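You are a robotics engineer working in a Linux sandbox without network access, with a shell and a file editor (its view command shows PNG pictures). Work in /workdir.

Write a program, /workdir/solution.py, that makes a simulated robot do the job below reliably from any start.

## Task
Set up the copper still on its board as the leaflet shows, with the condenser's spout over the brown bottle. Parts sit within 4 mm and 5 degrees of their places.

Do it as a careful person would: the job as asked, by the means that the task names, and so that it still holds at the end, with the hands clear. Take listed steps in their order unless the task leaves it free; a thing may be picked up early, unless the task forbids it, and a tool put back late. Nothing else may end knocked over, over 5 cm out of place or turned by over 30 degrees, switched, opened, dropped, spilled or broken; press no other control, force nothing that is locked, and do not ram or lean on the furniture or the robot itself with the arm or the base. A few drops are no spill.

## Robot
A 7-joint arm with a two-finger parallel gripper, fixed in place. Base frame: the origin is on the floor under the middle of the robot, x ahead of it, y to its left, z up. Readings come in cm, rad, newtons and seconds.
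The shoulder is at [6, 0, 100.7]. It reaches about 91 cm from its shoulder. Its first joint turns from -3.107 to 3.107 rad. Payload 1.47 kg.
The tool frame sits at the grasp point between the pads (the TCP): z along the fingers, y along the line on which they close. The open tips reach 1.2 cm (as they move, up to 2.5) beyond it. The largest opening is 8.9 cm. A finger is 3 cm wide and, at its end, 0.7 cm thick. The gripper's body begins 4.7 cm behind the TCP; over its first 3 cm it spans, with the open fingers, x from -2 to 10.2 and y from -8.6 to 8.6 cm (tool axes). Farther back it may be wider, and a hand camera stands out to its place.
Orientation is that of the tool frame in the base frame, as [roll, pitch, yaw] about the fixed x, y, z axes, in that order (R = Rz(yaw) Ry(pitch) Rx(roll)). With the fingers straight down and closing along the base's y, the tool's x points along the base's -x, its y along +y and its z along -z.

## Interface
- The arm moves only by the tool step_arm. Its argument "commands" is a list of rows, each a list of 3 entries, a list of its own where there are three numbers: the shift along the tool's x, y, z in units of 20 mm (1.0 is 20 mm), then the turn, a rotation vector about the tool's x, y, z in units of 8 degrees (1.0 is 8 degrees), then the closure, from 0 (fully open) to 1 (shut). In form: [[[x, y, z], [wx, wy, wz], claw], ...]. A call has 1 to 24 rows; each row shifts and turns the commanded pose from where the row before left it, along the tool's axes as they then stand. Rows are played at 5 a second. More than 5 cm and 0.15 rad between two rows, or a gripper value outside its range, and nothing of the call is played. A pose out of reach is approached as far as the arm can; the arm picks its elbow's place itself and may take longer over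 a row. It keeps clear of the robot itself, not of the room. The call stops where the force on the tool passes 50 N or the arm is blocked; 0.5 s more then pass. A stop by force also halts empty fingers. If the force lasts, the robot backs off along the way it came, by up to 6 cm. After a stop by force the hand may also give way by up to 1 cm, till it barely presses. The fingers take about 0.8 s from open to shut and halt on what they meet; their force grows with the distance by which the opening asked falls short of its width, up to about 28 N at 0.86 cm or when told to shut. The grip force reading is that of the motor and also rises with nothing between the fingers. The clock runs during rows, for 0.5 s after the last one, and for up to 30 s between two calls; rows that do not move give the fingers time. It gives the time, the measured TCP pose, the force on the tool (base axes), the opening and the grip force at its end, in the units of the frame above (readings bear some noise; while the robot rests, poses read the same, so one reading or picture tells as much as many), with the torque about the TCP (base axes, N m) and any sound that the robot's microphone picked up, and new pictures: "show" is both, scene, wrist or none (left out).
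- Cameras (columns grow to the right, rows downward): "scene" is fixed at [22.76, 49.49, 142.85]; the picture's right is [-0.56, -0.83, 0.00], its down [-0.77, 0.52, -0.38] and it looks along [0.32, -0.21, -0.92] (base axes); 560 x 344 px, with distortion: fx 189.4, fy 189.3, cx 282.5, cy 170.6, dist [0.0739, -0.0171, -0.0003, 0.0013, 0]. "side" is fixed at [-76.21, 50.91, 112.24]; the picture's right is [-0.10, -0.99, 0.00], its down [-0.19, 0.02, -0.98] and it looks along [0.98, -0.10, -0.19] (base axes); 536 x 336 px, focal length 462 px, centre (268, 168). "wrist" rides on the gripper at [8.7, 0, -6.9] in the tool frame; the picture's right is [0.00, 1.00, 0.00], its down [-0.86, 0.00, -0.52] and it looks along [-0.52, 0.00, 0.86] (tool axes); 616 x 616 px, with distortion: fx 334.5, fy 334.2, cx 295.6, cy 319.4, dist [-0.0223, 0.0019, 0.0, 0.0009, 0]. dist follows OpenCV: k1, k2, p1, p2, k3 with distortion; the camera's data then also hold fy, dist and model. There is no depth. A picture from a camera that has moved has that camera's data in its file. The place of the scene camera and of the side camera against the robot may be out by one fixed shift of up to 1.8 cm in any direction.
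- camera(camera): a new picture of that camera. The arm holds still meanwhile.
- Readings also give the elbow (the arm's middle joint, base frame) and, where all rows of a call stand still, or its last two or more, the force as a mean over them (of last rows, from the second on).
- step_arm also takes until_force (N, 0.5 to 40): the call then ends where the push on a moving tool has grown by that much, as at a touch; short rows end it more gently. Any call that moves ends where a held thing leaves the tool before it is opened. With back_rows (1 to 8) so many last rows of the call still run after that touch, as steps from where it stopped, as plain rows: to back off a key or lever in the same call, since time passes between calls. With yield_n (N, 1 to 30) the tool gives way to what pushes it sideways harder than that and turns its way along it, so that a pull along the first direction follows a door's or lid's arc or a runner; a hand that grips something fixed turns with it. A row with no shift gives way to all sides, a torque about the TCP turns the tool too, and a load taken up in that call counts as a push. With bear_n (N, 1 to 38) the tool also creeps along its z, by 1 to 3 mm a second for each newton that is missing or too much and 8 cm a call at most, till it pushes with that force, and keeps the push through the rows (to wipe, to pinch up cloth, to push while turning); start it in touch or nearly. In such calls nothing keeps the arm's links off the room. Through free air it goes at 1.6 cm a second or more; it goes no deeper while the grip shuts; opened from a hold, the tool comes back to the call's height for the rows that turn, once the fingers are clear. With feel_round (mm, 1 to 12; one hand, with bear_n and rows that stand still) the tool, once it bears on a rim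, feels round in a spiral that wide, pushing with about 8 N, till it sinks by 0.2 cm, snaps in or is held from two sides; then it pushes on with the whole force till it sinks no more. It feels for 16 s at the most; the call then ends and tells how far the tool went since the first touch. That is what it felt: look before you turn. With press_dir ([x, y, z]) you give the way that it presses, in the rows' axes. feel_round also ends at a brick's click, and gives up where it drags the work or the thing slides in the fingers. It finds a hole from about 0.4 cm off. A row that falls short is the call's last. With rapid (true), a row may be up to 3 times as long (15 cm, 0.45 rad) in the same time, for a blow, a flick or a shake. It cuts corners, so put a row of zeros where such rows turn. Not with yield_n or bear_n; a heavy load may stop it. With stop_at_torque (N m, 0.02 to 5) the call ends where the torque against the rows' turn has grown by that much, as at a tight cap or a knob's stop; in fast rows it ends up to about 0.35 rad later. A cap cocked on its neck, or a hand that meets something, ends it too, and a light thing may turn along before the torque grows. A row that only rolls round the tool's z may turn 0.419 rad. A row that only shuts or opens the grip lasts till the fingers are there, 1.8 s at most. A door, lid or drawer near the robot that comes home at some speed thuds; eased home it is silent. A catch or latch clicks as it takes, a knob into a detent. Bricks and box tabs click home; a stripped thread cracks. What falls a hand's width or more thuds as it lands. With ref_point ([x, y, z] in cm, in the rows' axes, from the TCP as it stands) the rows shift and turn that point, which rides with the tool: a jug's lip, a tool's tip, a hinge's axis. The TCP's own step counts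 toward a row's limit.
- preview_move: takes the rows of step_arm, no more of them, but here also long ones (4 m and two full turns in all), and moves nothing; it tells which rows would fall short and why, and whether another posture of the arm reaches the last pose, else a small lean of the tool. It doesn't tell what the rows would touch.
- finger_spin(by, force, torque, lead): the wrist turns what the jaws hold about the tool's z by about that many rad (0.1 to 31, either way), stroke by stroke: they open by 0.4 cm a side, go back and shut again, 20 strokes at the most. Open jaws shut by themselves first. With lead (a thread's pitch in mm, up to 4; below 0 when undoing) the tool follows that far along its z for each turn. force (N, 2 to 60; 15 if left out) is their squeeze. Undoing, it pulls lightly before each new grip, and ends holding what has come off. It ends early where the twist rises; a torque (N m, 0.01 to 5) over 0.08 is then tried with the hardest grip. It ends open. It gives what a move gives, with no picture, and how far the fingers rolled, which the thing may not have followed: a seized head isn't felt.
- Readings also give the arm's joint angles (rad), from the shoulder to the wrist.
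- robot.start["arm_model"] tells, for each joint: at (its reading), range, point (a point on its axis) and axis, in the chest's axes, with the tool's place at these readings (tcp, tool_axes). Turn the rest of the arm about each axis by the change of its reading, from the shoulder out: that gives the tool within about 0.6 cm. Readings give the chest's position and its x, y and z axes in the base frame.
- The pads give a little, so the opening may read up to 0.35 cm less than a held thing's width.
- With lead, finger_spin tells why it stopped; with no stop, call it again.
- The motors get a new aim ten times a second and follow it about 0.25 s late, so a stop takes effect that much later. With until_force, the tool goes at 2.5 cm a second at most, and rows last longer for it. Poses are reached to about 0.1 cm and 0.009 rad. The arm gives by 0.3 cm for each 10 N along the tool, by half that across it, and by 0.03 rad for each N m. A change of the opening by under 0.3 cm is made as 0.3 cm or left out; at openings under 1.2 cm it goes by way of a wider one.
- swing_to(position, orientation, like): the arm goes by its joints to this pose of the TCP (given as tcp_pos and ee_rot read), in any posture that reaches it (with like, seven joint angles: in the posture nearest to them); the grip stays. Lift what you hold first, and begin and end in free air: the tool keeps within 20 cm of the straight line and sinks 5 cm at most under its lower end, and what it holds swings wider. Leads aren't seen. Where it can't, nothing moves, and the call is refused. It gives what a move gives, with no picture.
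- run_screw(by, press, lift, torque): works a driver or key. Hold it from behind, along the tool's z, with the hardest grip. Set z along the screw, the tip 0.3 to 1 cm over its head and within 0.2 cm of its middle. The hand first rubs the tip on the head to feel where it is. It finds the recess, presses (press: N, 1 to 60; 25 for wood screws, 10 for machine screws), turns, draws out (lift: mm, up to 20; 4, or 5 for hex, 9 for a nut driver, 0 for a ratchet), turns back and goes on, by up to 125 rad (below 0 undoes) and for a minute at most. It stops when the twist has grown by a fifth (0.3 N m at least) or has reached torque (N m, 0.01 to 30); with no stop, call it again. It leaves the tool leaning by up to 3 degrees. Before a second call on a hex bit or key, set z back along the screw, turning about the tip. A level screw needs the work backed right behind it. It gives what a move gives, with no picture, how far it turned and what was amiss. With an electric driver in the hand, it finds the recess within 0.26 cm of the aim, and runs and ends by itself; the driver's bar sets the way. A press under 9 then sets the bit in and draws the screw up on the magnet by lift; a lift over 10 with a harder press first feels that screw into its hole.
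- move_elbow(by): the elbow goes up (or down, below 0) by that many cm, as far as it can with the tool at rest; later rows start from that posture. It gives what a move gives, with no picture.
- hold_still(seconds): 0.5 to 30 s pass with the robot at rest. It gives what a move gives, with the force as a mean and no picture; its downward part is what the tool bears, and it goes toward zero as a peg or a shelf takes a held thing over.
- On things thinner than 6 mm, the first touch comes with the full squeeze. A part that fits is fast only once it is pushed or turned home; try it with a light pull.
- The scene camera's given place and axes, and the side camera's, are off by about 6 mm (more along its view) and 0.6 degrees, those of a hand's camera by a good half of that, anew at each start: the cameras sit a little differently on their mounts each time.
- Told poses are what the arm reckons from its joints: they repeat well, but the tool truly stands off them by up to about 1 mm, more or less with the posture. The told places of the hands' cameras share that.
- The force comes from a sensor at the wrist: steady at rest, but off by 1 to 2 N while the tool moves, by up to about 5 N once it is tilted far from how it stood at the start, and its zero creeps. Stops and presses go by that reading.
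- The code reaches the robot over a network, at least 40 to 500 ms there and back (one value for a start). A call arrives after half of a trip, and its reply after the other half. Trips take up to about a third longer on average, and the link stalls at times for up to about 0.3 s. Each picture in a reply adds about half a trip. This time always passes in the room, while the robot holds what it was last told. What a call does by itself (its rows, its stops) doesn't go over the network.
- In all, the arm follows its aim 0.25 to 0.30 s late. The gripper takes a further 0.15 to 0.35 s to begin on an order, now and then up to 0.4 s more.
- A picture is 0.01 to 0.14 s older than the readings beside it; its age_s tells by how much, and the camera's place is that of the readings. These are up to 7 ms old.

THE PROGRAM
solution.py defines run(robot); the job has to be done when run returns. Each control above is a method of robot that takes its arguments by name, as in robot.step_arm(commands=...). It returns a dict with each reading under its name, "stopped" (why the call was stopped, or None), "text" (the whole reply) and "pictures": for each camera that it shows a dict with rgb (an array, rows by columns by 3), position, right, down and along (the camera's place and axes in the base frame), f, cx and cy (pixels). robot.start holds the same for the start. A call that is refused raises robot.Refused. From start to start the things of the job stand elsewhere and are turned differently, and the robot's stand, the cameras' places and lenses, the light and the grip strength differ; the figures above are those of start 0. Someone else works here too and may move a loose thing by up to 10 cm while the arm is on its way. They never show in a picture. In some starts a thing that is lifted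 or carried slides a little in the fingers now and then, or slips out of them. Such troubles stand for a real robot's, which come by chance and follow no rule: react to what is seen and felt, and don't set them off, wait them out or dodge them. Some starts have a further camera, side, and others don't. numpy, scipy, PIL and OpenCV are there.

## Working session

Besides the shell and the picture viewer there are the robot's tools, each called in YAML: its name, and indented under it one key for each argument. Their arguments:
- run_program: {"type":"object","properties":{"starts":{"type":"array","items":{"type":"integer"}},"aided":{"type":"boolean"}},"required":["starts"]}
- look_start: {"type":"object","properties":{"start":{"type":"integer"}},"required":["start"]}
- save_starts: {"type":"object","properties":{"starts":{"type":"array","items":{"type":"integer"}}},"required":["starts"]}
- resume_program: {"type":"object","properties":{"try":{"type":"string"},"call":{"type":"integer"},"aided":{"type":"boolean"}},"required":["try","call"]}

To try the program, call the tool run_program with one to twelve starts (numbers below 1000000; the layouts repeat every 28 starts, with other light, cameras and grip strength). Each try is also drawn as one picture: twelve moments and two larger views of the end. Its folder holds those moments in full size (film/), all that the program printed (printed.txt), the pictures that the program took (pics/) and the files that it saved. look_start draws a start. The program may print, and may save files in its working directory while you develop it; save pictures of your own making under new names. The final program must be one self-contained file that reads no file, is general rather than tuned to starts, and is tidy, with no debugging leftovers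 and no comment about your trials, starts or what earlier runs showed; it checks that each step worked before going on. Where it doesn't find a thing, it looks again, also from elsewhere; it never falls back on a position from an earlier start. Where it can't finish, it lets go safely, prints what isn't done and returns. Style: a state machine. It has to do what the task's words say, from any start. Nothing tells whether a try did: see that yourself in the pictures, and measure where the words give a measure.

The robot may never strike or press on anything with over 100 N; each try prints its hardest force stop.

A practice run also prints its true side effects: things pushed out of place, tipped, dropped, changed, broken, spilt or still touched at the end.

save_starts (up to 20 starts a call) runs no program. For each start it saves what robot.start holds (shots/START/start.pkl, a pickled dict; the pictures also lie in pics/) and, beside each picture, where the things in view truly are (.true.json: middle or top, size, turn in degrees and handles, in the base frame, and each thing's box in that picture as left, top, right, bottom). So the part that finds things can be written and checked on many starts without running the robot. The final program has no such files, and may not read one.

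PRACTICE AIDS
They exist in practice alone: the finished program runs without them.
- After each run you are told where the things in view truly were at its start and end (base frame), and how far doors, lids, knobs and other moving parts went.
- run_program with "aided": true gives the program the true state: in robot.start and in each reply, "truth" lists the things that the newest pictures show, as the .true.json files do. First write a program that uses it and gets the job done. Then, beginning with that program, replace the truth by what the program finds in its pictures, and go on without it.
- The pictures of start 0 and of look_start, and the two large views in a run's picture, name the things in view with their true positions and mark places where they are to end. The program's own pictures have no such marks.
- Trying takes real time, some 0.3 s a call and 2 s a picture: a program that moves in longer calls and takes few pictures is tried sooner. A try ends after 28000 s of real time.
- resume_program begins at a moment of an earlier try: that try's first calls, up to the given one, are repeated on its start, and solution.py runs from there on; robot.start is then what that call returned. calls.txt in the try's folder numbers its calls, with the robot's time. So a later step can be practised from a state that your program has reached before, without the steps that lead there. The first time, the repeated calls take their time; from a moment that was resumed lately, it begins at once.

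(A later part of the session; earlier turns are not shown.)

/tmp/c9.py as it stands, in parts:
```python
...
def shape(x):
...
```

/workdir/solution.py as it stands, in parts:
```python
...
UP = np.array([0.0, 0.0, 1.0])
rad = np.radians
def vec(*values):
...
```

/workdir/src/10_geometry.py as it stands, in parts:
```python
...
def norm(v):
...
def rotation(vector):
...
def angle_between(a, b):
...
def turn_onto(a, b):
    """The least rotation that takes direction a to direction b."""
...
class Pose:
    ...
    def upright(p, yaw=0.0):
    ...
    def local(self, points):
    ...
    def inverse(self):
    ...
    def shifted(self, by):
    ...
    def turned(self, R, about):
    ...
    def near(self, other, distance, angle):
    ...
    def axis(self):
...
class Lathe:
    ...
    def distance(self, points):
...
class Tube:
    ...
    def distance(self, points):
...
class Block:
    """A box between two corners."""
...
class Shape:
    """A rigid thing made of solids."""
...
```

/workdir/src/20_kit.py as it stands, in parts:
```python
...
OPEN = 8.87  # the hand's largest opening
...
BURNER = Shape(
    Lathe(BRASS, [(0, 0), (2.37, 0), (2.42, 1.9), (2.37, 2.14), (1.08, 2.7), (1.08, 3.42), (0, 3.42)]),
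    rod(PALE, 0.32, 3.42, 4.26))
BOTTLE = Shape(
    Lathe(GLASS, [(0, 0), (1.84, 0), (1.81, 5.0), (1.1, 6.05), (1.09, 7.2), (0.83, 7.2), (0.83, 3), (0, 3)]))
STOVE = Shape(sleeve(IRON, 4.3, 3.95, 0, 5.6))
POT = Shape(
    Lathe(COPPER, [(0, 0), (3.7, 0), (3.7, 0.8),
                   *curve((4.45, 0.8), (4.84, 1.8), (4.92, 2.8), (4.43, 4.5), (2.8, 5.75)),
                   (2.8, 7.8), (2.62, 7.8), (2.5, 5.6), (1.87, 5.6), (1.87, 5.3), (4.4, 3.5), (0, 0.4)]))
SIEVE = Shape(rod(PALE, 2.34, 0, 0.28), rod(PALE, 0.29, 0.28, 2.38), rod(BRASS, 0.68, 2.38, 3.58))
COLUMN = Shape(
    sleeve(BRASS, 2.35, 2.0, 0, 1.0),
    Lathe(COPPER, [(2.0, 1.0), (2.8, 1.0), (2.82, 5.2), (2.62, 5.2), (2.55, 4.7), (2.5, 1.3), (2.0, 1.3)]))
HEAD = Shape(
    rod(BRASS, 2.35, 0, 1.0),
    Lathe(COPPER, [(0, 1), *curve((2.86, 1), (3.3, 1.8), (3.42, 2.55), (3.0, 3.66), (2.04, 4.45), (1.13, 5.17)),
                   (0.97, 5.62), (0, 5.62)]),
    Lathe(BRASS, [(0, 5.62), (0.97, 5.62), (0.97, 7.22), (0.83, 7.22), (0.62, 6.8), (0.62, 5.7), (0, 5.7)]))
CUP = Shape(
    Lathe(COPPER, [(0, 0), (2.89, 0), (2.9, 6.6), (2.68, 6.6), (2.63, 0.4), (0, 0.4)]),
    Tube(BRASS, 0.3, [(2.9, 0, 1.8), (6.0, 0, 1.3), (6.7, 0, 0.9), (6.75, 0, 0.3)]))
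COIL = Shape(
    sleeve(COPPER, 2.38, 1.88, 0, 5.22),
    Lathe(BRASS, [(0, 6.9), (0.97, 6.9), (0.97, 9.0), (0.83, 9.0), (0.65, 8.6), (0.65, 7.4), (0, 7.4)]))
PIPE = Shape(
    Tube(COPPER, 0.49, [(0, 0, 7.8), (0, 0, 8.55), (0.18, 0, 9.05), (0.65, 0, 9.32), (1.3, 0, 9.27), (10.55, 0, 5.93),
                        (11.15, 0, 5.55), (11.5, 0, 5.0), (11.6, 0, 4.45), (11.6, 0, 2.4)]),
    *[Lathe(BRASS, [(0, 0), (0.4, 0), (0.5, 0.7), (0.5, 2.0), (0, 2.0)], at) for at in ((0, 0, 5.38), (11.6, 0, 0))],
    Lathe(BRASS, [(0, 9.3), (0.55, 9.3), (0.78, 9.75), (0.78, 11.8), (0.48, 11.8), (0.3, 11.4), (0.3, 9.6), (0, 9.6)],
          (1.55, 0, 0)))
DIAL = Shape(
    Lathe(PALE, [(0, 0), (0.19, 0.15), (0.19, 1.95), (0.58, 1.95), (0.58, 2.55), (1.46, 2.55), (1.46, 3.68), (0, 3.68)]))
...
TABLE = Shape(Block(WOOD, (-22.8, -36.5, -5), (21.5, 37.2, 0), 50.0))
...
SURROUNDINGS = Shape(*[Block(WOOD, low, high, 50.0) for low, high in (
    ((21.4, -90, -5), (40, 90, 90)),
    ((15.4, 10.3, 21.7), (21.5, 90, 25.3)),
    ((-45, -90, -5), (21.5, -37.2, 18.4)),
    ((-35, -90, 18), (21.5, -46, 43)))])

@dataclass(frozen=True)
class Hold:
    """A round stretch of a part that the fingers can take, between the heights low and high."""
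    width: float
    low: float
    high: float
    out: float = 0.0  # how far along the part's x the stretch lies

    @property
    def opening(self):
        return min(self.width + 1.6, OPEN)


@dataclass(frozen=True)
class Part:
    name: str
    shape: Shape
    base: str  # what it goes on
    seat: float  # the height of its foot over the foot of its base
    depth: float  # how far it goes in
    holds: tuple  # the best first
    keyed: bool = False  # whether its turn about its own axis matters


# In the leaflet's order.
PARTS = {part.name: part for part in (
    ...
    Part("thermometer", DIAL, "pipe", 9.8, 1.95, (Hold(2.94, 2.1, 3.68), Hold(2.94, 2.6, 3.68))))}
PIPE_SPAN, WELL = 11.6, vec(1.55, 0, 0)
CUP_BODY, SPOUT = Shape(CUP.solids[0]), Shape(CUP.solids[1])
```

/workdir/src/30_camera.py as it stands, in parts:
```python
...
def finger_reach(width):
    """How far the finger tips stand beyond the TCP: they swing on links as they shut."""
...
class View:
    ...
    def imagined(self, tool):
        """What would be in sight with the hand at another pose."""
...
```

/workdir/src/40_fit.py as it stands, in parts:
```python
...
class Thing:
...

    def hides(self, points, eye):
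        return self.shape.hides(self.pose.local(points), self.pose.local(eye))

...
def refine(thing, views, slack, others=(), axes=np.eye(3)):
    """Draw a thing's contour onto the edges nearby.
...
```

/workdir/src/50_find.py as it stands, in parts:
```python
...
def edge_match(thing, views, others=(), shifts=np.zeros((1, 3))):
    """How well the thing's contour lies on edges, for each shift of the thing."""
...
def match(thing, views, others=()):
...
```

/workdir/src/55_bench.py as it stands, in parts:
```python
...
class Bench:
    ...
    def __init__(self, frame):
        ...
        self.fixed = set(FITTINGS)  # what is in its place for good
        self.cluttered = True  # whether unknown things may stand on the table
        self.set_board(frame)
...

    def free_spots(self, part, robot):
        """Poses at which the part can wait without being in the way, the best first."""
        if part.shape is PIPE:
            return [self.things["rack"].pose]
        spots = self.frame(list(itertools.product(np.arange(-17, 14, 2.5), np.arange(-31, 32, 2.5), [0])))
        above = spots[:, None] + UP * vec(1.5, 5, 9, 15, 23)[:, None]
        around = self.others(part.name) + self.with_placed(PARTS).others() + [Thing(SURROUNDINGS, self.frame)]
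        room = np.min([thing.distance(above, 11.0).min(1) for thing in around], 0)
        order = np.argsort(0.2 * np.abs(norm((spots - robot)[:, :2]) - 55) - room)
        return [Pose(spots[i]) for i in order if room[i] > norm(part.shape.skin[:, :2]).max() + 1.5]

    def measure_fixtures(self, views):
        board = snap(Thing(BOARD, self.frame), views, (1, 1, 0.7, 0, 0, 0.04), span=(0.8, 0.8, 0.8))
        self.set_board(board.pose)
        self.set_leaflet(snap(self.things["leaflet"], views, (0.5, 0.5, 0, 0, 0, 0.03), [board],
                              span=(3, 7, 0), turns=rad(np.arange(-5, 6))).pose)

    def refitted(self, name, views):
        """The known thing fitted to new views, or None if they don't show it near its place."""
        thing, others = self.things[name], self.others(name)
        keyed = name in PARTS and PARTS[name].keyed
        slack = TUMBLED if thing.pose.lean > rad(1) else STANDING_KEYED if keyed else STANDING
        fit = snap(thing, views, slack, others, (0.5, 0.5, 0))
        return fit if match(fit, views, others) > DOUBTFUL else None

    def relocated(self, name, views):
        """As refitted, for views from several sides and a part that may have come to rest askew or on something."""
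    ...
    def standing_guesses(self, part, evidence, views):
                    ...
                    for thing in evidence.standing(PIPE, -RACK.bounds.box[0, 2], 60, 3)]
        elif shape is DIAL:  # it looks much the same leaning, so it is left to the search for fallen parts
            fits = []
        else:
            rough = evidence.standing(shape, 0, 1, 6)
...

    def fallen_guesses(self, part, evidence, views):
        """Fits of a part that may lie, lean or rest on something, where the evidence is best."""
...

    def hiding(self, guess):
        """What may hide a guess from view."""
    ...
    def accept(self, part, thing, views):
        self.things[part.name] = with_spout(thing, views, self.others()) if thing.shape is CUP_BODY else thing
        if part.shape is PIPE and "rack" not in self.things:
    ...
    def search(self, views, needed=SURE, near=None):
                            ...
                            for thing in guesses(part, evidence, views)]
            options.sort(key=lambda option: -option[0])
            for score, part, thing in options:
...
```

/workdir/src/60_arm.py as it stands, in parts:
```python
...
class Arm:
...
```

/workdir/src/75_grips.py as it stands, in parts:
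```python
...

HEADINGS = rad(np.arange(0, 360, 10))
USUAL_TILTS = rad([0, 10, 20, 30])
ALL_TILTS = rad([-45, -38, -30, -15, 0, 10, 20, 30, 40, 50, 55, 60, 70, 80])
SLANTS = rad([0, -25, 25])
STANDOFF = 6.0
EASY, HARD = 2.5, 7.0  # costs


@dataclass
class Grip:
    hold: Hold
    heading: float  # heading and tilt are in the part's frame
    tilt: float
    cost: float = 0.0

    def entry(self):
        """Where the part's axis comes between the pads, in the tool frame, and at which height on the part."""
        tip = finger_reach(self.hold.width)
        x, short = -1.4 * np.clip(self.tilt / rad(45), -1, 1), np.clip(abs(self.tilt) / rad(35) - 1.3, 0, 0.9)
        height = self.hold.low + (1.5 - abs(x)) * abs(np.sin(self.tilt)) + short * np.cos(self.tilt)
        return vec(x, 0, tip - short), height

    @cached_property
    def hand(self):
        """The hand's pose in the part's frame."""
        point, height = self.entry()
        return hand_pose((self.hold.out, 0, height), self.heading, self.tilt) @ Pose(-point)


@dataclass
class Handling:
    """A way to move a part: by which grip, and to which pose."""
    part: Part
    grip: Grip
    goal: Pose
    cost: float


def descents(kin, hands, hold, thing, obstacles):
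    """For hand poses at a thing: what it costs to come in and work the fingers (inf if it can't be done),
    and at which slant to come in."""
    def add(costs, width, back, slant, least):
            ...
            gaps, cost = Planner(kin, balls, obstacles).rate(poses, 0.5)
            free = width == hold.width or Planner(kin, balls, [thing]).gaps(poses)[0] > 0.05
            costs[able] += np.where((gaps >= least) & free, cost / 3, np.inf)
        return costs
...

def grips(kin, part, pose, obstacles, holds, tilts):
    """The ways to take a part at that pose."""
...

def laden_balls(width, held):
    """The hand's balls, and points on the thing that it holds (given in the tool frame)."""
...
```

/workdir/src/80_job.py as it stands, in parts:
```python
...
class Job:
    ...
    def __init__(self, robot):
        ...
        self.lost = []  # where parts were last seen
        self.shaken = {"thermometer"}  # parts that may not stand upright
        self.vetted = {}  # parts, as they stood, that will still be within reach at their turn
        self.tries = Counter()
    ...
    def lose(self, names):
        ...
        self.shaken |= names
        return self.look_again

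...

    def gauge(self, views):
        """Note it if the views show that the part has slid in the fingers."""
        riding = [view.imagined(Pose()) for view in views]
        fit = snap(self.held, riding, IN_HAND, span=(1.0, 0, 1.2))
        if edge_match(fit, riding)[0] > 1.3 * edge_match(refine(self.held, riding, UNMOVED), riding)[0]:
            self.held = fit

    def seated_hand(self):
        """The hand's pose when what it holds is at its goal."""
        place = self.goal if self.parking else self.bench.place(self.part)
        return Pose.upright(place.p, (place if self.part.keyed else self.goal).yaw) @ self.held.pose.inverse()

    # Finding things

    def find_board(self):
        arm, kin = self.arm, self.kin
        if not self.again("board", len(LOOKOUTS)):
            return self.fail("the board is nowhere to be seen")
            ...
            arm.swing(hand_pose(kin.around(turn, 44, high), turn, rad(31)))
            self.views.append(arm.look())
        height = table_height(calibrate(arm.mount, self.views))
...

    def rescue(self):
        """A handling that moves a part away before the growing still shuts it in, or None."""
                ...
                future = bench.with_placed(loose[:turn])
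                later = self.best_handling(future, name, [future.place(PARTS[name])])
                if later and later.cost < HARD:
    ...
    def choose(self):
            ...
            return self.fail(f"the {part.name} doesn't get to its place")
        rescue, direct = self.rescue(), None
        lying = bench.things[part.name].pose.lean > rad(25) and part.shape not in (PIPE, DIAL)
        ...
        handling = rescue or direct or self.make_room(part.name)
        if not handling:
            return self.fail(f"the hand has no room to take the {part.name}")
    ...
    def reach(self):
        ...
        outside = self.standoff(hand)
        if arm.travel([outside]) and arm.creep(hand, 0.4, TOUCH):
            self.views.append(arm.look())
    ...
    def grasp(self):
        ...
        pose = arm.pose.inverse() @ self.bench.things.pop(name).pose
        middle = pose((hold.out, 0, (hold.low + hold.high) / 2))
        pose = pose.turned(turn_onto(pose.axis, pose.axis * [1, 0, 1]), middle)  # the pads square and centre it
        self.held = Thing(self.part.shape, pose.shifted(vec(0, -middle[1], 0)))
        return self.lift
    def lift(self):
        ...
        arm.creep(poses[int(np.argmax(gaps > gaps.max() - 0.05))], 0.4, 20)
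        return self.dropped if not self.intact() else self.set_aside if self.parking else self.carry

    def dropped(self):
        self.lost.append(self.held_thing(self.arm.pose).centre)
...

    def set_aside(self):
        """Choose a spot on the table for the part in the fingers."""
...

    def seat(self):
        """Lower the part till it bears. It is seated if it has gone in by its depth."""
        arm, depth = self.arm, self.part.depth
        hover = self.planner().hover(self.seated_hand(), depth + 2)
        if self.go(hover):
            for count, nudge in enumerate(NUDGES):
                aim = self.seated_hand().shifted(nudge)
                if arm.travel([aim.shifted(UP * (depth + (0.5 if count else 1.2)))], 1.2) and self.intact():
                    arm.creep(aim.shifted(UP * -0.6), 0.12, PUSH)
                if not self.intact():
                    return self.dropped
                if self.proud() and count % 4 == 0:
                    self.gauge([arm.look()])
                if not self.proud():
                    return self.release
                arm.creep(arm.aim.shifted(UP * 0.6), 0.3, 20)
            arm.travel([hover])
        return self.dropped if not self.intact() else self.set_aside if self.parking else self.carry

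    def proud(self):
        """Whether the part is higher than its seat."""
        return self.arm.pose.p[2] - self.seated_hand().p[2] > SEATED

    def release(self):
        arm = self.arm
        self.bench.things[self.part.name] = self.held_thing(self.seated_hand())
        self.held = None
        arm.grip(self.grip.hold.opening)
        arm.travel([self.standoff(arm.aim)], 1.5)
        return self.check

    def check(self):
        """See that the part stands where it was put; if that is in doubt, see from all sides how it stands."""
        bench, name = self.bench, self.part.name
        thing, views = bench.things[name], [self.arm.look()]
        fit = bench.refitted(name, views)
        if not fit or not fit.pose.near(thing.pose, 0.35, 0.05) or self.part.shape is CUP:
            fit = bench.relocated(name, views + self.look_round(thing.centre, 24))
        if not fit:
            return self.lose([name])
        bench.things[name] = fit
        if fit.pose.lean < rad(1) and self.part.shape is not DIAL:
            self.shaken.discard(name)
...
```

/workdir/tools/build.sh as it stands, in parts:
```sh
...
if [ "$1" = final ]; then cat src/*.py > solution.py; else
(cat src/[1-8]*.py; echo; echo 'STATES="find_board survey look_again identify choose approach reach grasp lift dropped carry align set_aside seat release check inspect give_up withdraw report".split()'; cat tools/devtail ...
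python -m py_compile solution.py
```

```bash
cd /workdir; python - <<'E'
exec(open('tools/ed.py').read())
between('src/20_kit.py','@dataclass(frozen=True)\nclass Hold','@dataclass(frozen=True)\nclass Part','''@dataclass(frozen=True)
class Hold:
    """A round stretch of a part that the fingers can take, from low to high along the z of a frame on the part."""
    width: float
    low: float
    high: float
    frame: Pose = Pose()

    @property
    def opening(self):
        return min(self.width + 1.6, OPEN)


def from_below(height):
    return Pose(UP * height, rotation(vec(np.pi, 0, 0)))


def along_pipe(way):
    return Pose((5, 0, 7.93), rotation(vec(0, way * np.pi / 2 + rad(19.85), 0)))


''')
between('src/20_kit.py','# In the leaflet\'s order.',None,'''PIPE_SPAN, WELL = 11.6, vec(1.55, 0, 0)
CUP_BODY, SPOUT = Shape(CUP.solids[0]), Shape(CUP.solids[1])

# In the leaflet's order.
PARTS = {part.name: part for part in (
    Part("burner", BURNER, "big ring", 0.0, 0.75, (Hold(4.84, 0.92, 2.0), Hold(4.84, 0, 2.0, from_below(2.0)))),
    Part("bottle", BOTTLE, "small ring", 0.0, 0.75, (Hold(3.7, 2.3, 5.0), Hold(3.7, 3.4, 5.0), Hold(2.16, 6.0, 7.2))),
    Part("stove", STOVE, "big ring", 0.0, 0.75, (Hold(8.6, 2.6, 5.6), Hold(8.6, 3.8, 5.6))),
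    Part("pot", POT, "stove", 4.8, 0.8, (Hold(5.64, 5.95, 7.8),)),
    Part("sieve", SIEVE, "pot", 5.6, 2.2, (Hold(1.36, 1.95, 3.58), Hold(1.36, 2.45, 3.58))),
    Part("column", COLUMN, "pot", 6.8, 1.0,
         (Hold(5.64, 1.9, 5.2), Hold(5.64, 3.2, 5.2), Hold(5.64, 1.2, 4.2, from_below(5.2)))),
    Part("head", HEAD, "column", 4.2, 1.0, (Hold(1.92, 5.4, 7.22),)),
    Part("cup", CUP, "stand", 8.1, 1.0,
         (Hold(5.78, 3.0, 6.6), Hold(5.78, 4.5, 6.6), Hold(5.78, 2.5, 6.6, from_below(6.6))), keyed=True),
    Part("coil", COIL, "cup", 0.4, 6.2, (Hold(1.92, 6.8, 9.0), Hold(1.92, 7.5, 9.0))),
    Part("pipe", PIPE, "coil", 7.4, 2.1,
         (Hold(1.56, 10.15, 11.8, Pose(WELL)), *[Hold(1.0, -1.5, 1.5, along_pipe(way)) for way in (-1, 1)]), keyed=True),
    Part("thermometer", DIAL, "pipe", 9.8, 1.95,
         (Hold(2.94, 2.1, 3.68), Hold(2.94, 2.6, 3.68), Hold(2.94, 0.15, 1.13, from_below(3.68)))))}
''')
between('src/75_grips.py','HEADINGS = ','def descents','''HEADINGS = rad(np.arange(0, 360, 10))
USUAL_TILTS = rad([0, 10, 20, 30])
ALL_TILTS = rad([-90, -80, -70, -60, -52, -45, -38, -30, -23, -15, 0, 10, 20, 30, 40, 50, 55, 60, 70, 80, 90])
SLANTS = rad([0, -25, 25])
STANDOFF = 6.0
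EASY, HARD = 2.5, 7.0  # costs


@dataclass(frozen=True)
class Pinch:
    """How the pads lie on a hold: tilted against its axis, with their leading corner reaching past it by depth."""
    hold: Hold
    tilt: float
    depth: float

    @staticmethod
    def choices(hold, tilt, shallow):
        """The deepest pinch and, with shallow, ones that can take a part that lies on the table."""
        steep = abs(tilt) / rad(45)
        full = (1.5 + 1.4 * min(steep, 1)) * np.cos(tilt) + np.clip(1.3 * steep - 1.3, 0, 0.9) * abs(np.sin(tilt))
        depths = [hold.width / 2 + more for more in (0.5, 0.15, -0.1) if shallow]
        return [Pinch(hold, tilt, depth) for depth in [full] + [depth for depth in depths if depth < full - 0.2]]

    @cached_property
    def hand(self):
        """The hand's pose in the hold's frame, with the camera on the side of x."""
        sin, cos, side = abs(np.sin(self.tilt)), np.cos(self.tilt), np.copysign(1, self.tilt)
        rise = sin * min(3.0, (self.depth + 0.8) / max(cos, 1e-6))
        corner = hand_pose((side * self.depth, 0, self.hold.low + rise), 0, self.tilt)
        return corner @ Pose((-1.5 * side, 0, -finger_reach(self.hold.width)))

    @cached_property
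    def contact(self):
        """The length of the line along which a pad bears."""
        line = self.hand.local(np.linspace(UP * self.hold.low, UP * self.hold.high, 40))
        on_pad = (np.abs(line[:, 0]) < 1.5) & (line[:, 2] < finger_reach(self.hold.width))
        return on_pad.mean() * (self.hold.high - self.hold.low)


@dataclass
class Grip:
    pinch: Pinch
    heading: float  # about the hold's axis
    cost: float = 0.0

    @property
    def hold(self):
        return self.pinch.hold

    @cached_property
    def hand(self):
        """The hand's pose in the part's frame."""
        return self.hold.frame @ Pose.upright((0, 0, 0), self.heading) @ self.pinch.hand


@dataclass
class Handling:
    """A way to move a part: by which grip, and to which pose."""
    part: Part
    grip: Grip
    goal: Pose
    cost: float


''')
sub('src/75_grips.py','''            free = width == hold.width or Planner(kin, balls, [thing]).gaps(poses)[0] > 0.05
''','''            free = Planner(kin, balls, [thing]).gaps(poses)[0] > (-0.25 if width == hold.width else 0.05)
''')
between('src/75_grips.py','def grips(','def laden_balls','''def grips(kin, part, pose, obstacles, pinches):
    """The grips by which the hand can take, or leave, a part at that pose."""
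    found = []
    for rank, hold in enumerate(part.holds):
        options = []
        for grip in (Grip(pinch, heading) for pinch in pinches if pinch.hold is hold for heading in HEADINGS):
            _, tilt, roll = hand_angles(pose @ grip.hand)
            if abs(roll) < rad(20) and abs(tilt) < rad(76):
                crosswise = part.shape is PIPE and rank == 0 and np.cos(grip.heading) ** 2
                grip.cost = (0.3 * rank + 0.5 * (tilt / rad(45) - 0.35) ** 2 + (roll / rad(12)) ** 2 + 2 * crosswise
                             + 0.5 * max(1.2 - grip.pinch.contact, 0) + 1.5 * max(1.2 - grip.pinch.depth, 0))
                options.append(grip)
        costs = descents(kin, [pose @ grip.hand for grip in options], hold, Thing(part.shape, pose), obstacles)[0]
        for grip, cost in zip(options, costs):
            grip.cost += cost
        found += [grip for grip in options if np.isfinite(grip.cost)]
    return found


def best_handling(kin, part, pose, places, obstacles, keyed):
    """The best way to take a part at pose and to leave it at one of the places, or None.

    Unless keyed, it may end turned about its own axis."""
    best = None
    for holds, tilts in ((part.holds[:1], USUAL_TILTS), (part.holds, ALL_TILTS)):
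        pinches = [pinch for hold in holds for tilt in tilts for pinch in Pinch.choices(hold, tilt, pose.lean > rad(25))]
        taken = grips(kin, part, pose, obstacles, pinches)
        for place in places if taken else ():
            left = grips(kin, part, place, obstacles, {grip.pinch for grip in taken})
            for a, b in itertools.product(taken, left):
                if a.pinch is b.pinch and (a.heading == b.heading or not keyed):
                    turn = angle_between(pose.R @ a.hand.R[:, 1], place.R @ b.hand.R[:, 1])
                    cost = a.cost + b.cost + 0.1 * turn
                    if not best or cost < best.cost:
                        best = Handling(part, a, place @ b.hand @ a.hand.inverse(), cost)
            if best and best.cost < EASY:
                return best
    return best


''')
E
cat > /tmp/c12.py <<'E'
exec(open('/workdir/tools/dev.py').read())
h=PARTS['pipe'].holds
for x in h[1:]: print(x.frame([(0,0,-3),(0,0,3)]), PIPE.distance(x.frame([(0,0,-3),(0,0,3)]),1))
for t in (0,10,20,30,45,60,80,-30):
    for p in Pinch.choices(h[0],rad(t),True):
        tip=finger_reach(1.56); print(t,round(p.depth,2),p.hand([(1.5,0,tip),(-1.5,0,tip)])[:,[0,2]].ravel(),round(p.contact,2))
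E
python /tmp/c12.py
```

```text
[[7.82 0.   6.91]
 [2.18 0.   8.95]] [-0.49 -0.49]
[[2.18 0.   8.95]
 [7.82 0.   6.91]] [-0.49 -0.49]
0 1.5 [ 1.5  10.15 -1.5  10.15] 1.65
0 1.28 [ 1.28 10.15 -1.72 10.15] 1.65
0 0.93 [ 0.93 10.15 -2.07 10.15] 1.65
0 0.68 [ 0.68 10.15 -2.32 10.15] 1.65
10 1.78 [ 1.78 10.61 -1.17 10.08] 1.49
10 1.28 [ 1.28 10.52 -1.67 10.  ] 1.49
10 0.93 [ 0.93 10.46 -2.02  9.93] 1.49
10 0.68 [ 0.68 10.41 -2.27  9.89] 1.49
20 1.99 [ 1.99 11.17 -0.82 10.14] 1.36
20 1.28 [ 1.28 10.91 -1.54  9.88] 1.36
20 0.93 [ 0.93 10.78 -1.89  9.75] 1.36
20 0.68 [ 0.68 10.69 -2.14  9.66] 1.36
30 2.11 [ 2.11 11.65 -0.49 10.15] 1.36
30 1.28 [ 1.28 11.35 -1.32  9.85] 1.2
30 0.93 [ 0.93 11.15 -1.67  9.65] 1.2
30 0.68 [ 0.68 11.   -1.92  9.5 ] 1.2
45 2.05 [ 2.05 12.27 -0.07 10.15] 1.57
45 1.28 [ 1.28 12.23 -0.84 10.11] 0.87
45 0.93 [ 0.93 11.88 -1.19  9.76] 0.87
45 0.68 [ 0.68 11.63 -1.44  9.51] 0.87
60 1.83 [ 1.83 12.75  0.33 10.15] 1.44
60 1.28 [ 1.28 12.75 -0.22 10.15] 1.24
60 0.93 [ 0.93 12.75 -0.57 10.15] 0.66
60 0.68 [ 0.68 12.71 -0.82 10.12] 0.29
80 1.39 [ 1.39 13.1   0.87 10.15] 1.49
80 0.93 [ 0.93 13.1   0.41 10.15] 1.57
80 0.68 [ 0.68 13.1   0.16 10.15] 1.61
-30 2.11 [ 0.49 10.15 -2.11 11.65] 1.36
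-30 1.28 [ 1.32  9.85 -1.28 11.35] 1.2
-30 0.93 [ 1.67  9.65 -0.93 11.15] 1.2
-30 0.68 [ 1.92  9.5  -0.68 11.  ] 1.2
```

```bash
cd /workdir; python - <<'E'
exec(open('tools/ed.py').read())
between('src/75_grips.py','@dataclass(frozen=True)\nclass Pinch','    @cached_property\n    def contact','''@dataclass(eq=False)
class Pinch:
    """How the pads lie on a hold: tilted against its axis, with their leading corner past it by depth."""
    hold: Hold
    tilt: float
    depth: float
    rise: float  # that corner's height over the hold's low end

    @staticmethod
    def choices(hold, tilt, lying):
        """The deepest pinch and, for a lying part, shallow ones that stay above the table."""
        sin, cos, steep = abs(np.sin(tilt)), max(np.cos(tilt), 1e-6), abs(tilt) / rad(45)
        full = (1.5 + 1.4 * min(steep, 1)) * cos + np.clip(1.3 * steep - 1.3, 0, 0.9) * sin
        depths = hold.width / 2 + vec(0.5, 0.15, -0.1)
        return [Pinch(hold, tilt, full, 3 * sin)] + [Pinch(hold, tilt, depth, sin * min(depth / cos, 3))
                                                     for depth in depths if lying and depth < full - 0.2]

    @cached_property
    def hand(self):
        """The hand's pose in the hold's frame, with the camera on the side of x."""
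        side = np.copysign(1, self.tilt)
        corner = hand_pose((side * self.depth, 0, self.hold.low + self.rise), 0, self.tilt)
        return corner @ Pose((-1.5 * side, 0, -finger_reach(self.hold.width)))

''')
# bench
sub('src/55_bench.py','''        self.cluttered = True  # whether''','''        self.shaken = {"thermometer"}  # parts that may not stand upright
        self.cluttered = True  # whether''')
between('src/55_bench.py','    def free_spots','    def measure_fixtures','''    def free_spots(self, part, robot):
        """Points on the table where the part can wait without being in the way, the best first."""
        spots = self.frame(list(itertools.product(np.arange(-17, 14, 2.5), np.arange(-31, 32, 2.5), [0])))
        above = spots[:, None] + UP * vec(1.5, 5, 9, 15, 23)[:, None]
        around = self.others(part.name) + self.with_placed(PARTS).others() + [Thing(SURROUNDINGS, self.frame)]
        room = np.min([thing.distance(above, 13.0).min(1) for thing in around], 0)
        room = np.minimum(room, 5 - Block(None, *TABLE.bounds.box * [1, 1, 0] + [UP * -50, UP * 50]).distance(self.frame.local(spots)))
        order = np.argsort(0.15 * np.abs(norm((spots - robot)[:, :2]) - 52) - room)
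        return [spots[i] for i in order if room[i] > norm(part.shape.skin - part.shape.centre).max() + 0.5]

    def stands(self, part, robot):
        """Poses in which the part can wait upright."""
        if part.shape is PIPE:
            return [self.things["rack"].pose]
        return [Pose(spot) for spot in self.free_spots(part, robot)[:13:4]]

    def berths(self, part, pose, robot):
        """Poses in which the part, now at that pose, can wait lying with its top toward the robot."""
        lying, poses = Pose(R=rotation(vec(np.copysign(np.pi / 2, pose.R[2, 1]), 0, 0))), []
        lying = lying.shifted(-lying(part.shape.centre) * [1, 1, 0] - UP * lying(part.shape.skin)[:, 2].min())
        for spot, turn in itertools.product(self.free_spots(part, robot)[:7:6], rad([0, -40, 40])):
            toward = np.arctan2(*(robot - spot)[1::-1]) - np.arctan2(*lying.axis[1::-1])
            poses.append(Pose.upright(spot, toward + turn) @ lying)
        return poses

''')
between('src/55_bench.py','    def fallen_guesses','    def hiding','''    def any_guesses(self, part, evidence, views):
        """Fits of a part that may also lie, lean or rest on something; one for each place."""
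        others, found = self.others(), []
        fits = [settle(rough, views, others)
                for rough in evidence.tumbled(CUP_BODY if part.shape is CUP else part.shape, 3)]
        fits += self.standing_guesses(part, evidence, views)
        for fit in sorted(fits, key=lambda fit: -support(fit, views, self.hiding(fit)) * (1 + 0.1 * fit.upright)):
            if all(norm(fit.centre - other.centre) > 2.5 for other in found):
                found.append(fit)
        return found

''')
sub('src/55_bench.py','''        elif shape is DIAL:  # it looks much the same leaning, so it is left to the search for fallen parts
            fits = []
''','')
between('src/55_bench.py','        options = []\n        for guesses','            options.sort(','''        options = []
        for last in (False, False, True):
            parts = [part for part in self.missing() if last or part.name not in self.shaken]
            evidence, guesses = parts and self.evidence(views, near), self.any_guesses if last else self.standing_guesses
            options = [(match(thing, views, self.hiding(thing)), part, thing)
                       for part in parts for thing in guesses(part, evidence, views)]
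''')
sub('src/55_bench.py','''        self.things[part.name] = with_spout(''','''        if thing.shape is STOVE and thing.pose.lean > rad(135):  # it looks the same either way up
            thing = Thing(STOVE, thing.pose @ from_below(STOVE.height))
        self.things[part.name] = with_spout(''')
sub('src/55_bench.py','slack = TUMBLED if thing.pose.lean > rad(1) else STANDING_KEYED if keyed else STANDING','slack = TUMBLED if not thing.upright else STANDING_KEYED if keyed else STANDING')
sub('src/40_fit.py','''    def hides(self, points, eye):
''','''    @property
    def upright(self):
        return self.pose.lean < rad(1)

    def hides(self, points, eye):
''')
# job
J='src/80_job.py'
sub(J,'''        self.shaken = {"thermometer"}  # parts that may not stand upright
''','')
s=open(J).read().replace('self.shaken','self.bench.shaken'); open(J,'w').write(s)
between(J,'    def best_handling','    def rescue','''    def way_to_place(self, bench, name):
        part = PARTS[name]
        return best_handling(self.kin, part, bench.things[name].pose, [bench.place(part)], bench.obstacles(name), part.keyed)

    def way_to_park(self, bench, name):
        """The best way to stand a part on a free spot or, if it has fallen awkwardly, to lay it there."""
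        part, pose, obstacles, robot = PARTS[name], bench.things[name].pose, bench.obstacles(name), self.kin.shoulder
        stand = best_handling(self.kin, part, pose, bench.stands(part, robot), obstacles, part.shape is PIPE)
        berths = bench.berths(part, pose, robot)
        laid = any(norm((berth(part.shape.centre) - pose(part.shape.centre))[:2]) < 3
                   and angle_between(berth.axis, pose.axis) < rad(45) for berth in berths)
        if pose.lean < rad(25) or stand and (laid or stand.cost < HARD):
            return stand
        lay = best_handling(self.kin, part, pose, berths, obstacles, part.keyed)
        return lay if lay and not (stand and stand.cost < lay.cost + 2) else stand

''')
sub(J,'later = self.best_handling(future, name, [future.place(PARTS[name])])','later = self.way_to_place(future, name)')
between(J,'        rescue, direct = self.rescue(), None','        if not handling:','''        rescue = self.rescue()
        lying = bench.things[part.name].pose.lean > rad(25) and part.shape is not DIAL
        direct = None if rescue or lying else self.way_to_place(bench, part.name)
        handling = rescue or direct or self.make_room(part.name)
''')
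between(J,'    def gauge(','    # Finding things','''    def gauge(self, views):
        """Note it if the views show that the part has slid or swung in the fingers."""
        riding, pivot = [view.imagined(Pose()) for view in views], UP * finger_reach(self.arm.width)
        swings = rad(np.arange(-12, 13, 3) if self.part.name in self.bench.shaken else [0])
        rough = [Thing(self.held.shape, self.held.pose.turned(rotation(vec(0, swing, 0)), pivot)) for swing in swings]
        fit = refine(slide(rough, riding, (), (1.0, 0, 1.2))[0], riding, IN_HAND)
        if edge_match(fit, riding)[0] > 1.3 * edge_match(refine(self.held, riding, UNMOVED), riding)[0]:
            self.held = fit

    def seated_hand(self):
        """The hand's pose when what it holds is at its goal."""
        place = self.goal if self.parking else self.bench.place(self.part)
        if not self.parking and not self.part.keyed:
            place = Pose.upright(place.p, self.goal.yaw)
        return place @ self.held.pose.inverse()

''')
between(J,'        if arm.travel([outside]) and arm.creep','            self.views.append(arm.look())','''        if arm.travel([outside]) and (arm.creep(hand, 0.4, TOUCH) or arm.pose.near(hand, 0.4, 0.05)):
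''')
sub(J,'''        middle = pose((hold.out, 0, (hold.low + hold.high) / 2))
        pose = pose.turned(turn_onto(pose.axis, pose.axis * [1, 0, 1]), middle)  # the pads square and centre it
''','''        middle, axis = (pose @ hold.frame)(UP * (hold.low + hold.high) / 2), (pose @ hold.frame).axis
        pose = pose.turned(turn_onto(axis, axis * [1, 0, 1]), middle)  # the pads square and centre it
''')
sub(J,'self.set_aside if self.parking else self.carry\n\n    def dropped','self.put_down if self.parking else self.carry\n\n    def dropped')
between(J,'    def set_aside','    def release','''    def seat(self):
        """Lower the part onto its base."""
        if self.go(self.planner().hover(self.seated_hand(), self.part.depth + 2)) and self.insert():
            return self.release
        return self.carry if self.intact() else self.dropped

    def insert(self):
        """Lower the part till it bears, with nudges if it lands on a rim. True if it has gone in by its depth."""
        arm, depth = self.arm, self.part.depth
        for count, nudge in enumerate(NUDGES):
            aim = self.seated_hand().shifted(nudge)
            if arm.travel([aim.shifted(UP * (depth + (0.5 if count else 1.2)))], 1.2) and self.intact():
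                arm.creep(aim.shifted(UP * -0.6), 0.12, PUSH)
            if not self.intact():
                return False
            if self.proud() > SEATED and count % 4 == 0:
                self.gauge([arm.look()])
            if self.proud() < SEATED:
                return True
            arm.creep(arm.aim.shifted(UP * 0.6), 0.3, 20)
        arm.travel([self.seated_hand().shifted(UP * (depth + 2))], 1.2)
        return False

    def proud(self):
        """How much higher the part is than its goal."""
        return self.arm.pose.p[2] - self.seated_hand().p[2]

    def set_aside(self):
        """Choose a spot on the table for the part in the fingers."""
        bench, part, robot = self.bench, self.part, self.kin.shoulder
        if not self.again("set aside", 12):
            return self.fail(f"the {part.name} can't be put down")
        spots = bench.stands(part, robot) + bench.berths(part, self.held_thing(self.arm.aim).pose, robot)
        for spot in spots[self.tries["put down", part.name] % len(spots):]:
            spins = HEADINGS[:1 if part.shape is PIPE or part.keyed and spot.lean > 0.1 else None]
            goals = [spot @ Pose.upright((0, 0, 0), spin) for spin in spins]
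            hands = [goal @ self.held.pose.inverse() for goal in goals]
            costs = descents(self.kin, hands, self.grip.hold, Thing(part.shape, spot), bench.obstacles())[0]
            costs += [0.005 * self.planner().effort(self.arm.aim, hand) if level_enough(hand) else np.inf for hand in hands]
            if np.isfinite(costs.min()):
                self.goal, self.parking = goals[costs.argmin()], True
                return self.put_down
        return self.fail(f"there is no room for the {part.name}")

    def put_down(self):
        """Lower the part onto the table, or into its rack."""
        arm, racked = self.arm, self.part.shape is PIPE and self.goal.lean < 0.1
        if self.go(self.planner().hover(self.seated_hand(), 2 + racked * self.part.depth)) and self.intact():
            self.gauge([arm.look()])
            if racked and self.insert():
                return self.release
            if not racked and arm.travel([self.seated_hand().shifted(UP * 1.5)], 1.2):
                arm.creep(self.seated_hand().shifted(UP * -1.0), 0.12, TOUCH)
                if self.intact() and self.proud() < 1.2:
                    return self.release
        self.tries["put down", self.part.name] += 1
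        return self.set_aside if self.intact() else self.dropped

''')
sub(J,'if fit.pose.lean < rad(1) and self.part','if fit.upright and self.part')
sub('src/75_grips.py','''            _, tilt, roll = hand_angles(pose @ grip.hand)
            if abs(roll) < rad(20) and abs(tilt) < rad(76):
''','''            if level_enough(pose @ grip.hand):
                _, tilt, roll = hand_angles(pose @ grip.hand)
''')
sub('src/75_grips.py','''def descents(''','''def level_enough(hand):
    """Whether the fingers point somewhat down and close along a nearly level line."""
    return (np.abs(hand_angles(hand)[1:]) < rad([76, 20])).all()


def descents(''')
sub('tools/build.sh','set_aside seat','set_aside put_down seat')
E
cat > /tmp/c13.py <<'E'
exec(open('/workdir/tools/dev.py').read())
d,m,V=load('016_start1')
i=[i for i,v in enumerate(V) if v.state=='look_again' and v.part=='pipe'][0]
b=bench_at(V[i]); b.shaken.add('pipe'); W=V[i:i+3]; t=time.time(); print(b.search(W),time.time()-t)
job=Job.__new__(Job); job.kin=Kinematics(d['start']); job.bench=b
def show(h,pose):
    if not h: print(None); return
    p=h.grip.pinch; print('hold',h.part.holds.index(p.hold),'tilt %.0f depth %.2f contact %.2f cost %.1f'%(np.degrees(p.tilt),p.depth,p.contact,h.cost),np.degrees(hand_angles(pose@h.grip.hand)).round(),np.degrees(hand_angles(h.goal@h.grip.hand)).round(),'goal',b.frame.local(h.goal(h.part.shape.centre)),round(np.degrees(h.goal.lean)))
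for k in range(3):
    t=time.time(); pose=b.things['pipe'].pose; h=job.way_to_park(b,'pipe') if pose.lean>.3 else job.way_to_place(b,'pipe'); show(h,pose); print(time.time()-t)
    b.things['pipe']=Thing(PIPE,h.goal)
E
python /tmp/c13.py
```

```text
[] 16.18554377555847
hold 2 tilt 70 depth 0.40 contact 1.27 cost 7.3 [-65. -12.   6.] [ 71. -20.  -0.] goal [-9.5  29.    0.78] 90
1.9711997509002686
hold 0 tilt -90 depth 0.68 contact 1.65 cost 5.0 [1. 0. 0.] [1. 0. 0.] goal [-9.5  29.    0.78] 90
2.3218154907226562
hold 0 tilt -90 depth 0.68 contact 1.65 cost 5.0 [1. 0. 0.] [1. 0. 0.] goal [-9.5  29.    0.78] 90
2.401980400085449
```

```bash
cd /workdir; sed -i 's/+ 1.5 \* max(1.2 - grip.pinch.depth, 0))/+ 3 * max(0.9 - grip.pinch.depth, 0))/' src/75_grips.py; cat > /tmp/c14.py <<'E'
exec(open('/workdir/tools/dev.py').read())
d,m,V=load('016_start1')
i=[i for i,v in enumerate(V) if v.state=='look_again' and v.part=='pipe'][0]
b=bench_at(V[i]); kin=Kinematics(d['start']); part=PARTS['pipe']; print(b.frame.local(kin.shoulder))
P=[p for t in ALL_TILTS for p in Pinch.choices(part.holds[0],t,True)]
def lst(pose):
    G=grips(kin,part,pose,b.obstacles('pipe'),P); best={}
    for g in G:
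        k=(round(np.degrees(g.pinch.tilt)),round(np.degrees(g.heading)))
        if k[1] in (90,270) and (k not in best or g.cost<best[k][1]): best[k]=(round(g.pinch.depth,2),round(g.cost,1))
    print(' '.join('%d/%d:%.2f,%.1f'%(*k,*v) for k,v in best.items()))
print('rack'); lst(b.things['rack'].pose); print('place'); lst(b.place(part))
for side in (1,-1):
  for p in b.berths(part,Pose(R=rotation(vec(side*1.5,0,0))),kin.shoulder)[:3]: print(side,b.frame.local(p(PIPE.centre))); lst(p)
E
python /tmp/c14.py
```

```text
[-42.21   0.52  27.83]
rack
0/90:1.50,0.5
place
-45/270:0.93,5.7 -30/90:2.11,0.7 -23/90:0.93,0.4 -15/90:1.90,0.2 0/90:0.93,0.1 10/90:1.78,0.0 20/90:1.99,0.0 30/90:0.93,0.1 40/90:1.28,0.2
1 [-9.5  29.    0.78]
-90/90:0.68,2.4
1 [-9.5  29.    0.78]
-90/90:0.68,2.4 -80/90:0.68,2.8 80/270:0.68,3.5 90/270:0.68,3.9
1 [-9.5  29.    0.78]
-90/90:0.68,2.4 -80/90:0.68,3.2 80/270:0.68,4.2 90/270:0.68,4.4
-1 [-9.5  29.    0.78]
-90/270:0.68,2.4
-1 [-9.5  29.    0.78]
-90/270:0.68,2.4 -80/270:0.68,3.2 80/90:0.68,4.2 90/90:0.68,4.4
-1 [-9.5  29.    0.78]
-90/270:0.68,2.4 -80/270:0.68,2.8 80/90:0.68,3.5 90/90:0.68,3.9
```

```bash
cd /workdir; sed -i 's/vec(0.5, 0.15, -0.1)/vec(0.5, 0.15, -0.14)/' src/75_grips.py; cat > /tmp/c14.py <<'E'
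exec(open('/workdir/tools/dev.py').read())
d,m,V=load('016_start1')
i=[i for i,v in enumerate(V) if v.state=='look_again' and v.part=='pipe'][0]
b=bench_at(V[i]); part=PARTS['pipe']
S=[]
for s in range(28):
    try: F=true_things(s)['board'].pose
    except Exception as e: continue
    S.append((s,*F.local(vec(6,0,100.7))[:2].round(0),round(np.degrees(F.yaw))))
print([tuple(map(int,x)) for x in S])
P=[p for t in ALL_TILTS for p in Pinch.choices(part.holds[0],t,True) if p.depth<.7]
def lst(pose,t=''):
    G=grips(kin,part,pose,b.obstacles('pipe'),P)
    print(t,' '.join('%d/%d:%.1f'%(np.degrees(g.pinch.tilt),round(np.degrees(g.heading)),g.cost) for g in G if round(np.degrees(g.heading)) in (90,270)))
for sx,sy in ((-42,.5),(-49,6),(-54,-4)):
    kin=Kinematics(d['start']); dv=b.frame((sx,sy,0))-kin.shoulder; dv[2]=0; kin.points=kin.points+dv; kin.tool=kin.tool.shifted(dv); kin.shoulder=kin.points[1]
    print('==',sx,sy); lst(b.place(part),'place')
    for y in (0,-35,35,145,180,215): lst(b.things['rack'].pose@Pose.upright((0,0,0),rad(y)),'rack%d'%y)
    for p in b.berths(part,Pose(R=rotation(vec(-1.5,0,0))),kin.shoulder)[:3]: lst(p,b.frame.local(p(PIPE.centre)))
E
python /tmp/c14.py
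```

```text
[(0, -64, 1, 45), (1, -42, 0, 0), (2, -54, -4, 45), (3, -47, -5, 0), (4, -49, -9, 45), (5, -59, 1, 45), (6, -64, -4, 45), (7, -54, 6, 45), (8, -49, 6, 45), (9, -49, -4, 45), (10, -49, -14, 45), (11, -54, -9, 45), (12, -49, 6, 45), (13, -42, 10, 0), (14, -54, -14, 45), (15, -42, 0, 0), (16, -59, 1, 45), (17, -59, -9, 45), (18, -57, -10, 0), (19, -59, 6, 45), (20, -49, -9, 45), (21, -59, -9, 45), (22, -52, 5, 0), (23, -54, -14, 45), (24, -49, -9, 45), (25, -64, 1, 45), (26, -54, -4, 45), (27, -47, -5, 0)]
== -42 0.5
place -45/270:6.3 -29/90:1.6 -23/90:1.2 -14/90:1.0 0/90:0.8 10/90:0.8 20/90:0.8 29/90:0.8 40/90:1.1
rack0 0/90:1.5
rack-35 -29/90:3.7 -23/90:1.7 -14/90:1.1 0/90:1.6 0/270:3.2 10/270:3.2 20/270:3.9 29/270:4.9 40/270:5.8
rack35 -29/90:2.2 -23/90:1.5 -14/90:1.5 0/90:1.3 0/270:4.3 10/270:5.4
rack145 -23/270:2.4 -14/270:1.1 0/90:2.6 0/270:1.2 10/90:3.0 20/90:3.5 29/90:4.5 40/90:6.1
rack180 0/270:1.4
rack215 -59/270:3.3 -52/270:2.8 -45/270:2.0 -38/270:1.6 -29/270:1.3 -23/270:1.2 -14/270:1.0 0/90:5.5 0/270:1.5
[-9.5  29.    0.78] -90/270:2.4
[-9.5  29.    0.78] -90/270:2.4 -80/270:3.2 80/90:4.2 90/90:4.4
[-9.5  29.    0.78] -90/270:2.4 -80/270:2.8 80/90:3.5 90/90:3.9
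== -49 6
place -23/90:1.7 -14/90:1.1 0/90:0.8 10/90:0.8 20/90:0.8 29/90:0.8 40/90:1.2
rack0 0/90:0.8 10/90:1.3
rack-35 -29/90:3.7 -23/90:1.6 -14/90:1.0 -14/270:3.4 0/90:0.8 0/270:3.3 10/90:1.3 10/270:4.1 20/270:5.0
rack35 -29/90:2.2 -23/90:1.5 -23/270:3.3 -14/90:1.5 -14/270:2.8 0/90:0.9 0/270:3.1 10/90:1.0 10/270:3.6 20/90:2.0 20/270:4.6 29/270:5.8
rack145 -23/90:3.2 -23/270:2.4 -14/90:2.7 -14/270:1.0 0/90:3.1 0/270:0.9 10/90:3.5 10/270:1.0 20/90:4.4 20/270:1.9 29/90:5.3 40/90:6.6
rack180 0/270:0.8 10/270:1.3
rack215 -59/270:3.4 -52/270:2.9 -45/270:2.1 -38/270:1.6 -29/270:1.3 -23/270:1.2 -14/90:3.5 -14/270:1.0 0/90:3.4 0/270:0.8 10/90:4.3 10/270:1.3 20/90:5.2
[-9.5  29.    0.78] -90/270:2.4
[-9.5  29.    0.78] -90/270:2.4 -80/270:3.0 80/90:4.1 90/90:4.4
[-9.5  29.    0.78] -90/270:2.4 -80/270:2.7 -59/270:6.3 59/90:5.7 80/90:3.5 90/90:4.0
== -54 -4
place -38/270:5.1 -29/270:6.3 0/90:0.8 10/90:0.8 20/90:0.8 29/90:0.9 40/90:1.4
rack0 -23/270:4.7 -14/270:5.1 0/90:0.8 10/90:0.8 20/90:1.3
rack-35 -45/270:4.2 -38/270:3.1 -29/90:3.7 -29/270:2.5 -23/90:1.7 -23/270:2.1 -14/90:1.1 -14/270:1.9 0/90:0.9 0/270:2.5 10/90:0.9 10/270:2.9 20/90:1.4 20/270:3.4 29/90:2.4 29/270:3.8 40/90:3.8 40/270:4.5
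rack35 -29/90:2.1 -29/270:4.2 -23/90:1.5 -23/270:3.4 -14/90:1.5 -14/270:3.4 0/90:0.8 0/270:4.9 10/90:0.8 20/90:1.1 29/90:3.1
rack145 -45/90:4.0 -38/90:3.1 -29/90:2.4 -23/90:2.0 -23/270:2.4 -14/90:1.8 -14/270:1.1 0/90:2.3 0/270:0.9 10/90:2.8 10/270:1.0 20/90:3.2 20/270:1.4 29/90:3.8 29/270:2.4 40/90:4.9 40/270:3.7 50/270:5.7
rack180 -23/90:4.0 -14/90:3.9 0/270:0.8 10/270:0.8 20/270:1.1
rack215 -59/270:3.5 -52/270:2.8 -45/270:2.0 -38/270:1.6 -29/270:1.3 -23/90:4.1 -23/270:1.2 -14/90:3.8 -14/270:1.0 0/270:0.8 10/270:0.8 20/270:1.3
[-12.    26.5    0.78] -90/270:2.4 -80/270:2.8
[-12.    26.5    0.78] -90/270:2.4 -80/270:2.7 80/90:3.9 90/90:4.4
[-12.    26.5    0.78] -90/270:2.4 -80/270:2.6 -59/270:5.2 59/90:5.7 80/90:3.6 90/90:4.0
```

```bash
cd /workdir; cat > /tmp/c15.py <<'E'
exec(open('/workdir/tools/dev.py').read())
d,m,V=load('016_start1'); kin=Kinematics(d['start'])
print('rows: radius; per heading rel. to azimuth (0=fingers lean away from robot): largest world tilt + (camera up) / - (camera down) at table level')
for r in (30,36,42,48,54,60,66,72):
    out=[]
    for h in (0,30,60,75,90,105,120,150,165,180):
        T=np.arange(-70,71,5); P=[hand_pose(kin.around(0.3,r,75),0.3+rad(h),rad(t)) for t in T]
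        J,sp,_=kin.solve(*stacked(P)); ok=T[sp>.5]
        out.append('%d:%s'%(h,'%d..%d'%(ok.min(),ok.max()) if len(ok) else '-'))
    print(r,*out)
E
python /tmp/c15.py
```

```text
rows: radius; per heading rel. to azimuth (0=fingers lean away from robot): largest world tilt + (camera up) / - (camera down) at table level
30 0:-70..0 30:-70..5 60:-70..25 75:-70..45 90:-70..45 105:-70..45 120:-70..40 150:-5..10 165:- 180:-
36 0:-70..5 30:-70..5 60:-70..30 75:-70..55 90:-70..60 105:-70..60 120:-30..55 150:-5..15 165:-5..-5 180:-
42 0:-70..5 30:-70..10 60:-70..35 75:-70..65 90:-70..70 105:-70..70 120:-35..70 150:-10..20 165:-5..-5 180:-
48 0:-50..10 30:-60..20 60:-70..40 75:-70..70 90:-70..70 105:-70..70 120:-40..70 150:-20..60 165:-10..-5 180:-
54 0:-35..15 30:-40..25 60:-60..45 75:-70..70 90:-70..70 105:-70..70 120:-45..60 150:-25..40 165:-15..-10 180:-
60 0:-25..15 30:-25..30 60:-40..50 75:-60..70 90:-70..70 105:-70..60 120:-50..40 150:-30..25 165:-20..-10 180:-
66 0:-10..20 30:-10..35 60:-20..55 75:-30..70 90:-60..60 105:-70..30 120:-55..20 150:-35..10 165:-25..-10 180:-
72 0:5..25 30:5..40 60:5..60 75:10..55 90:- 105:-55..-10 120:-60..-5 150:-40..-5 165:-30..-10 180:-
```

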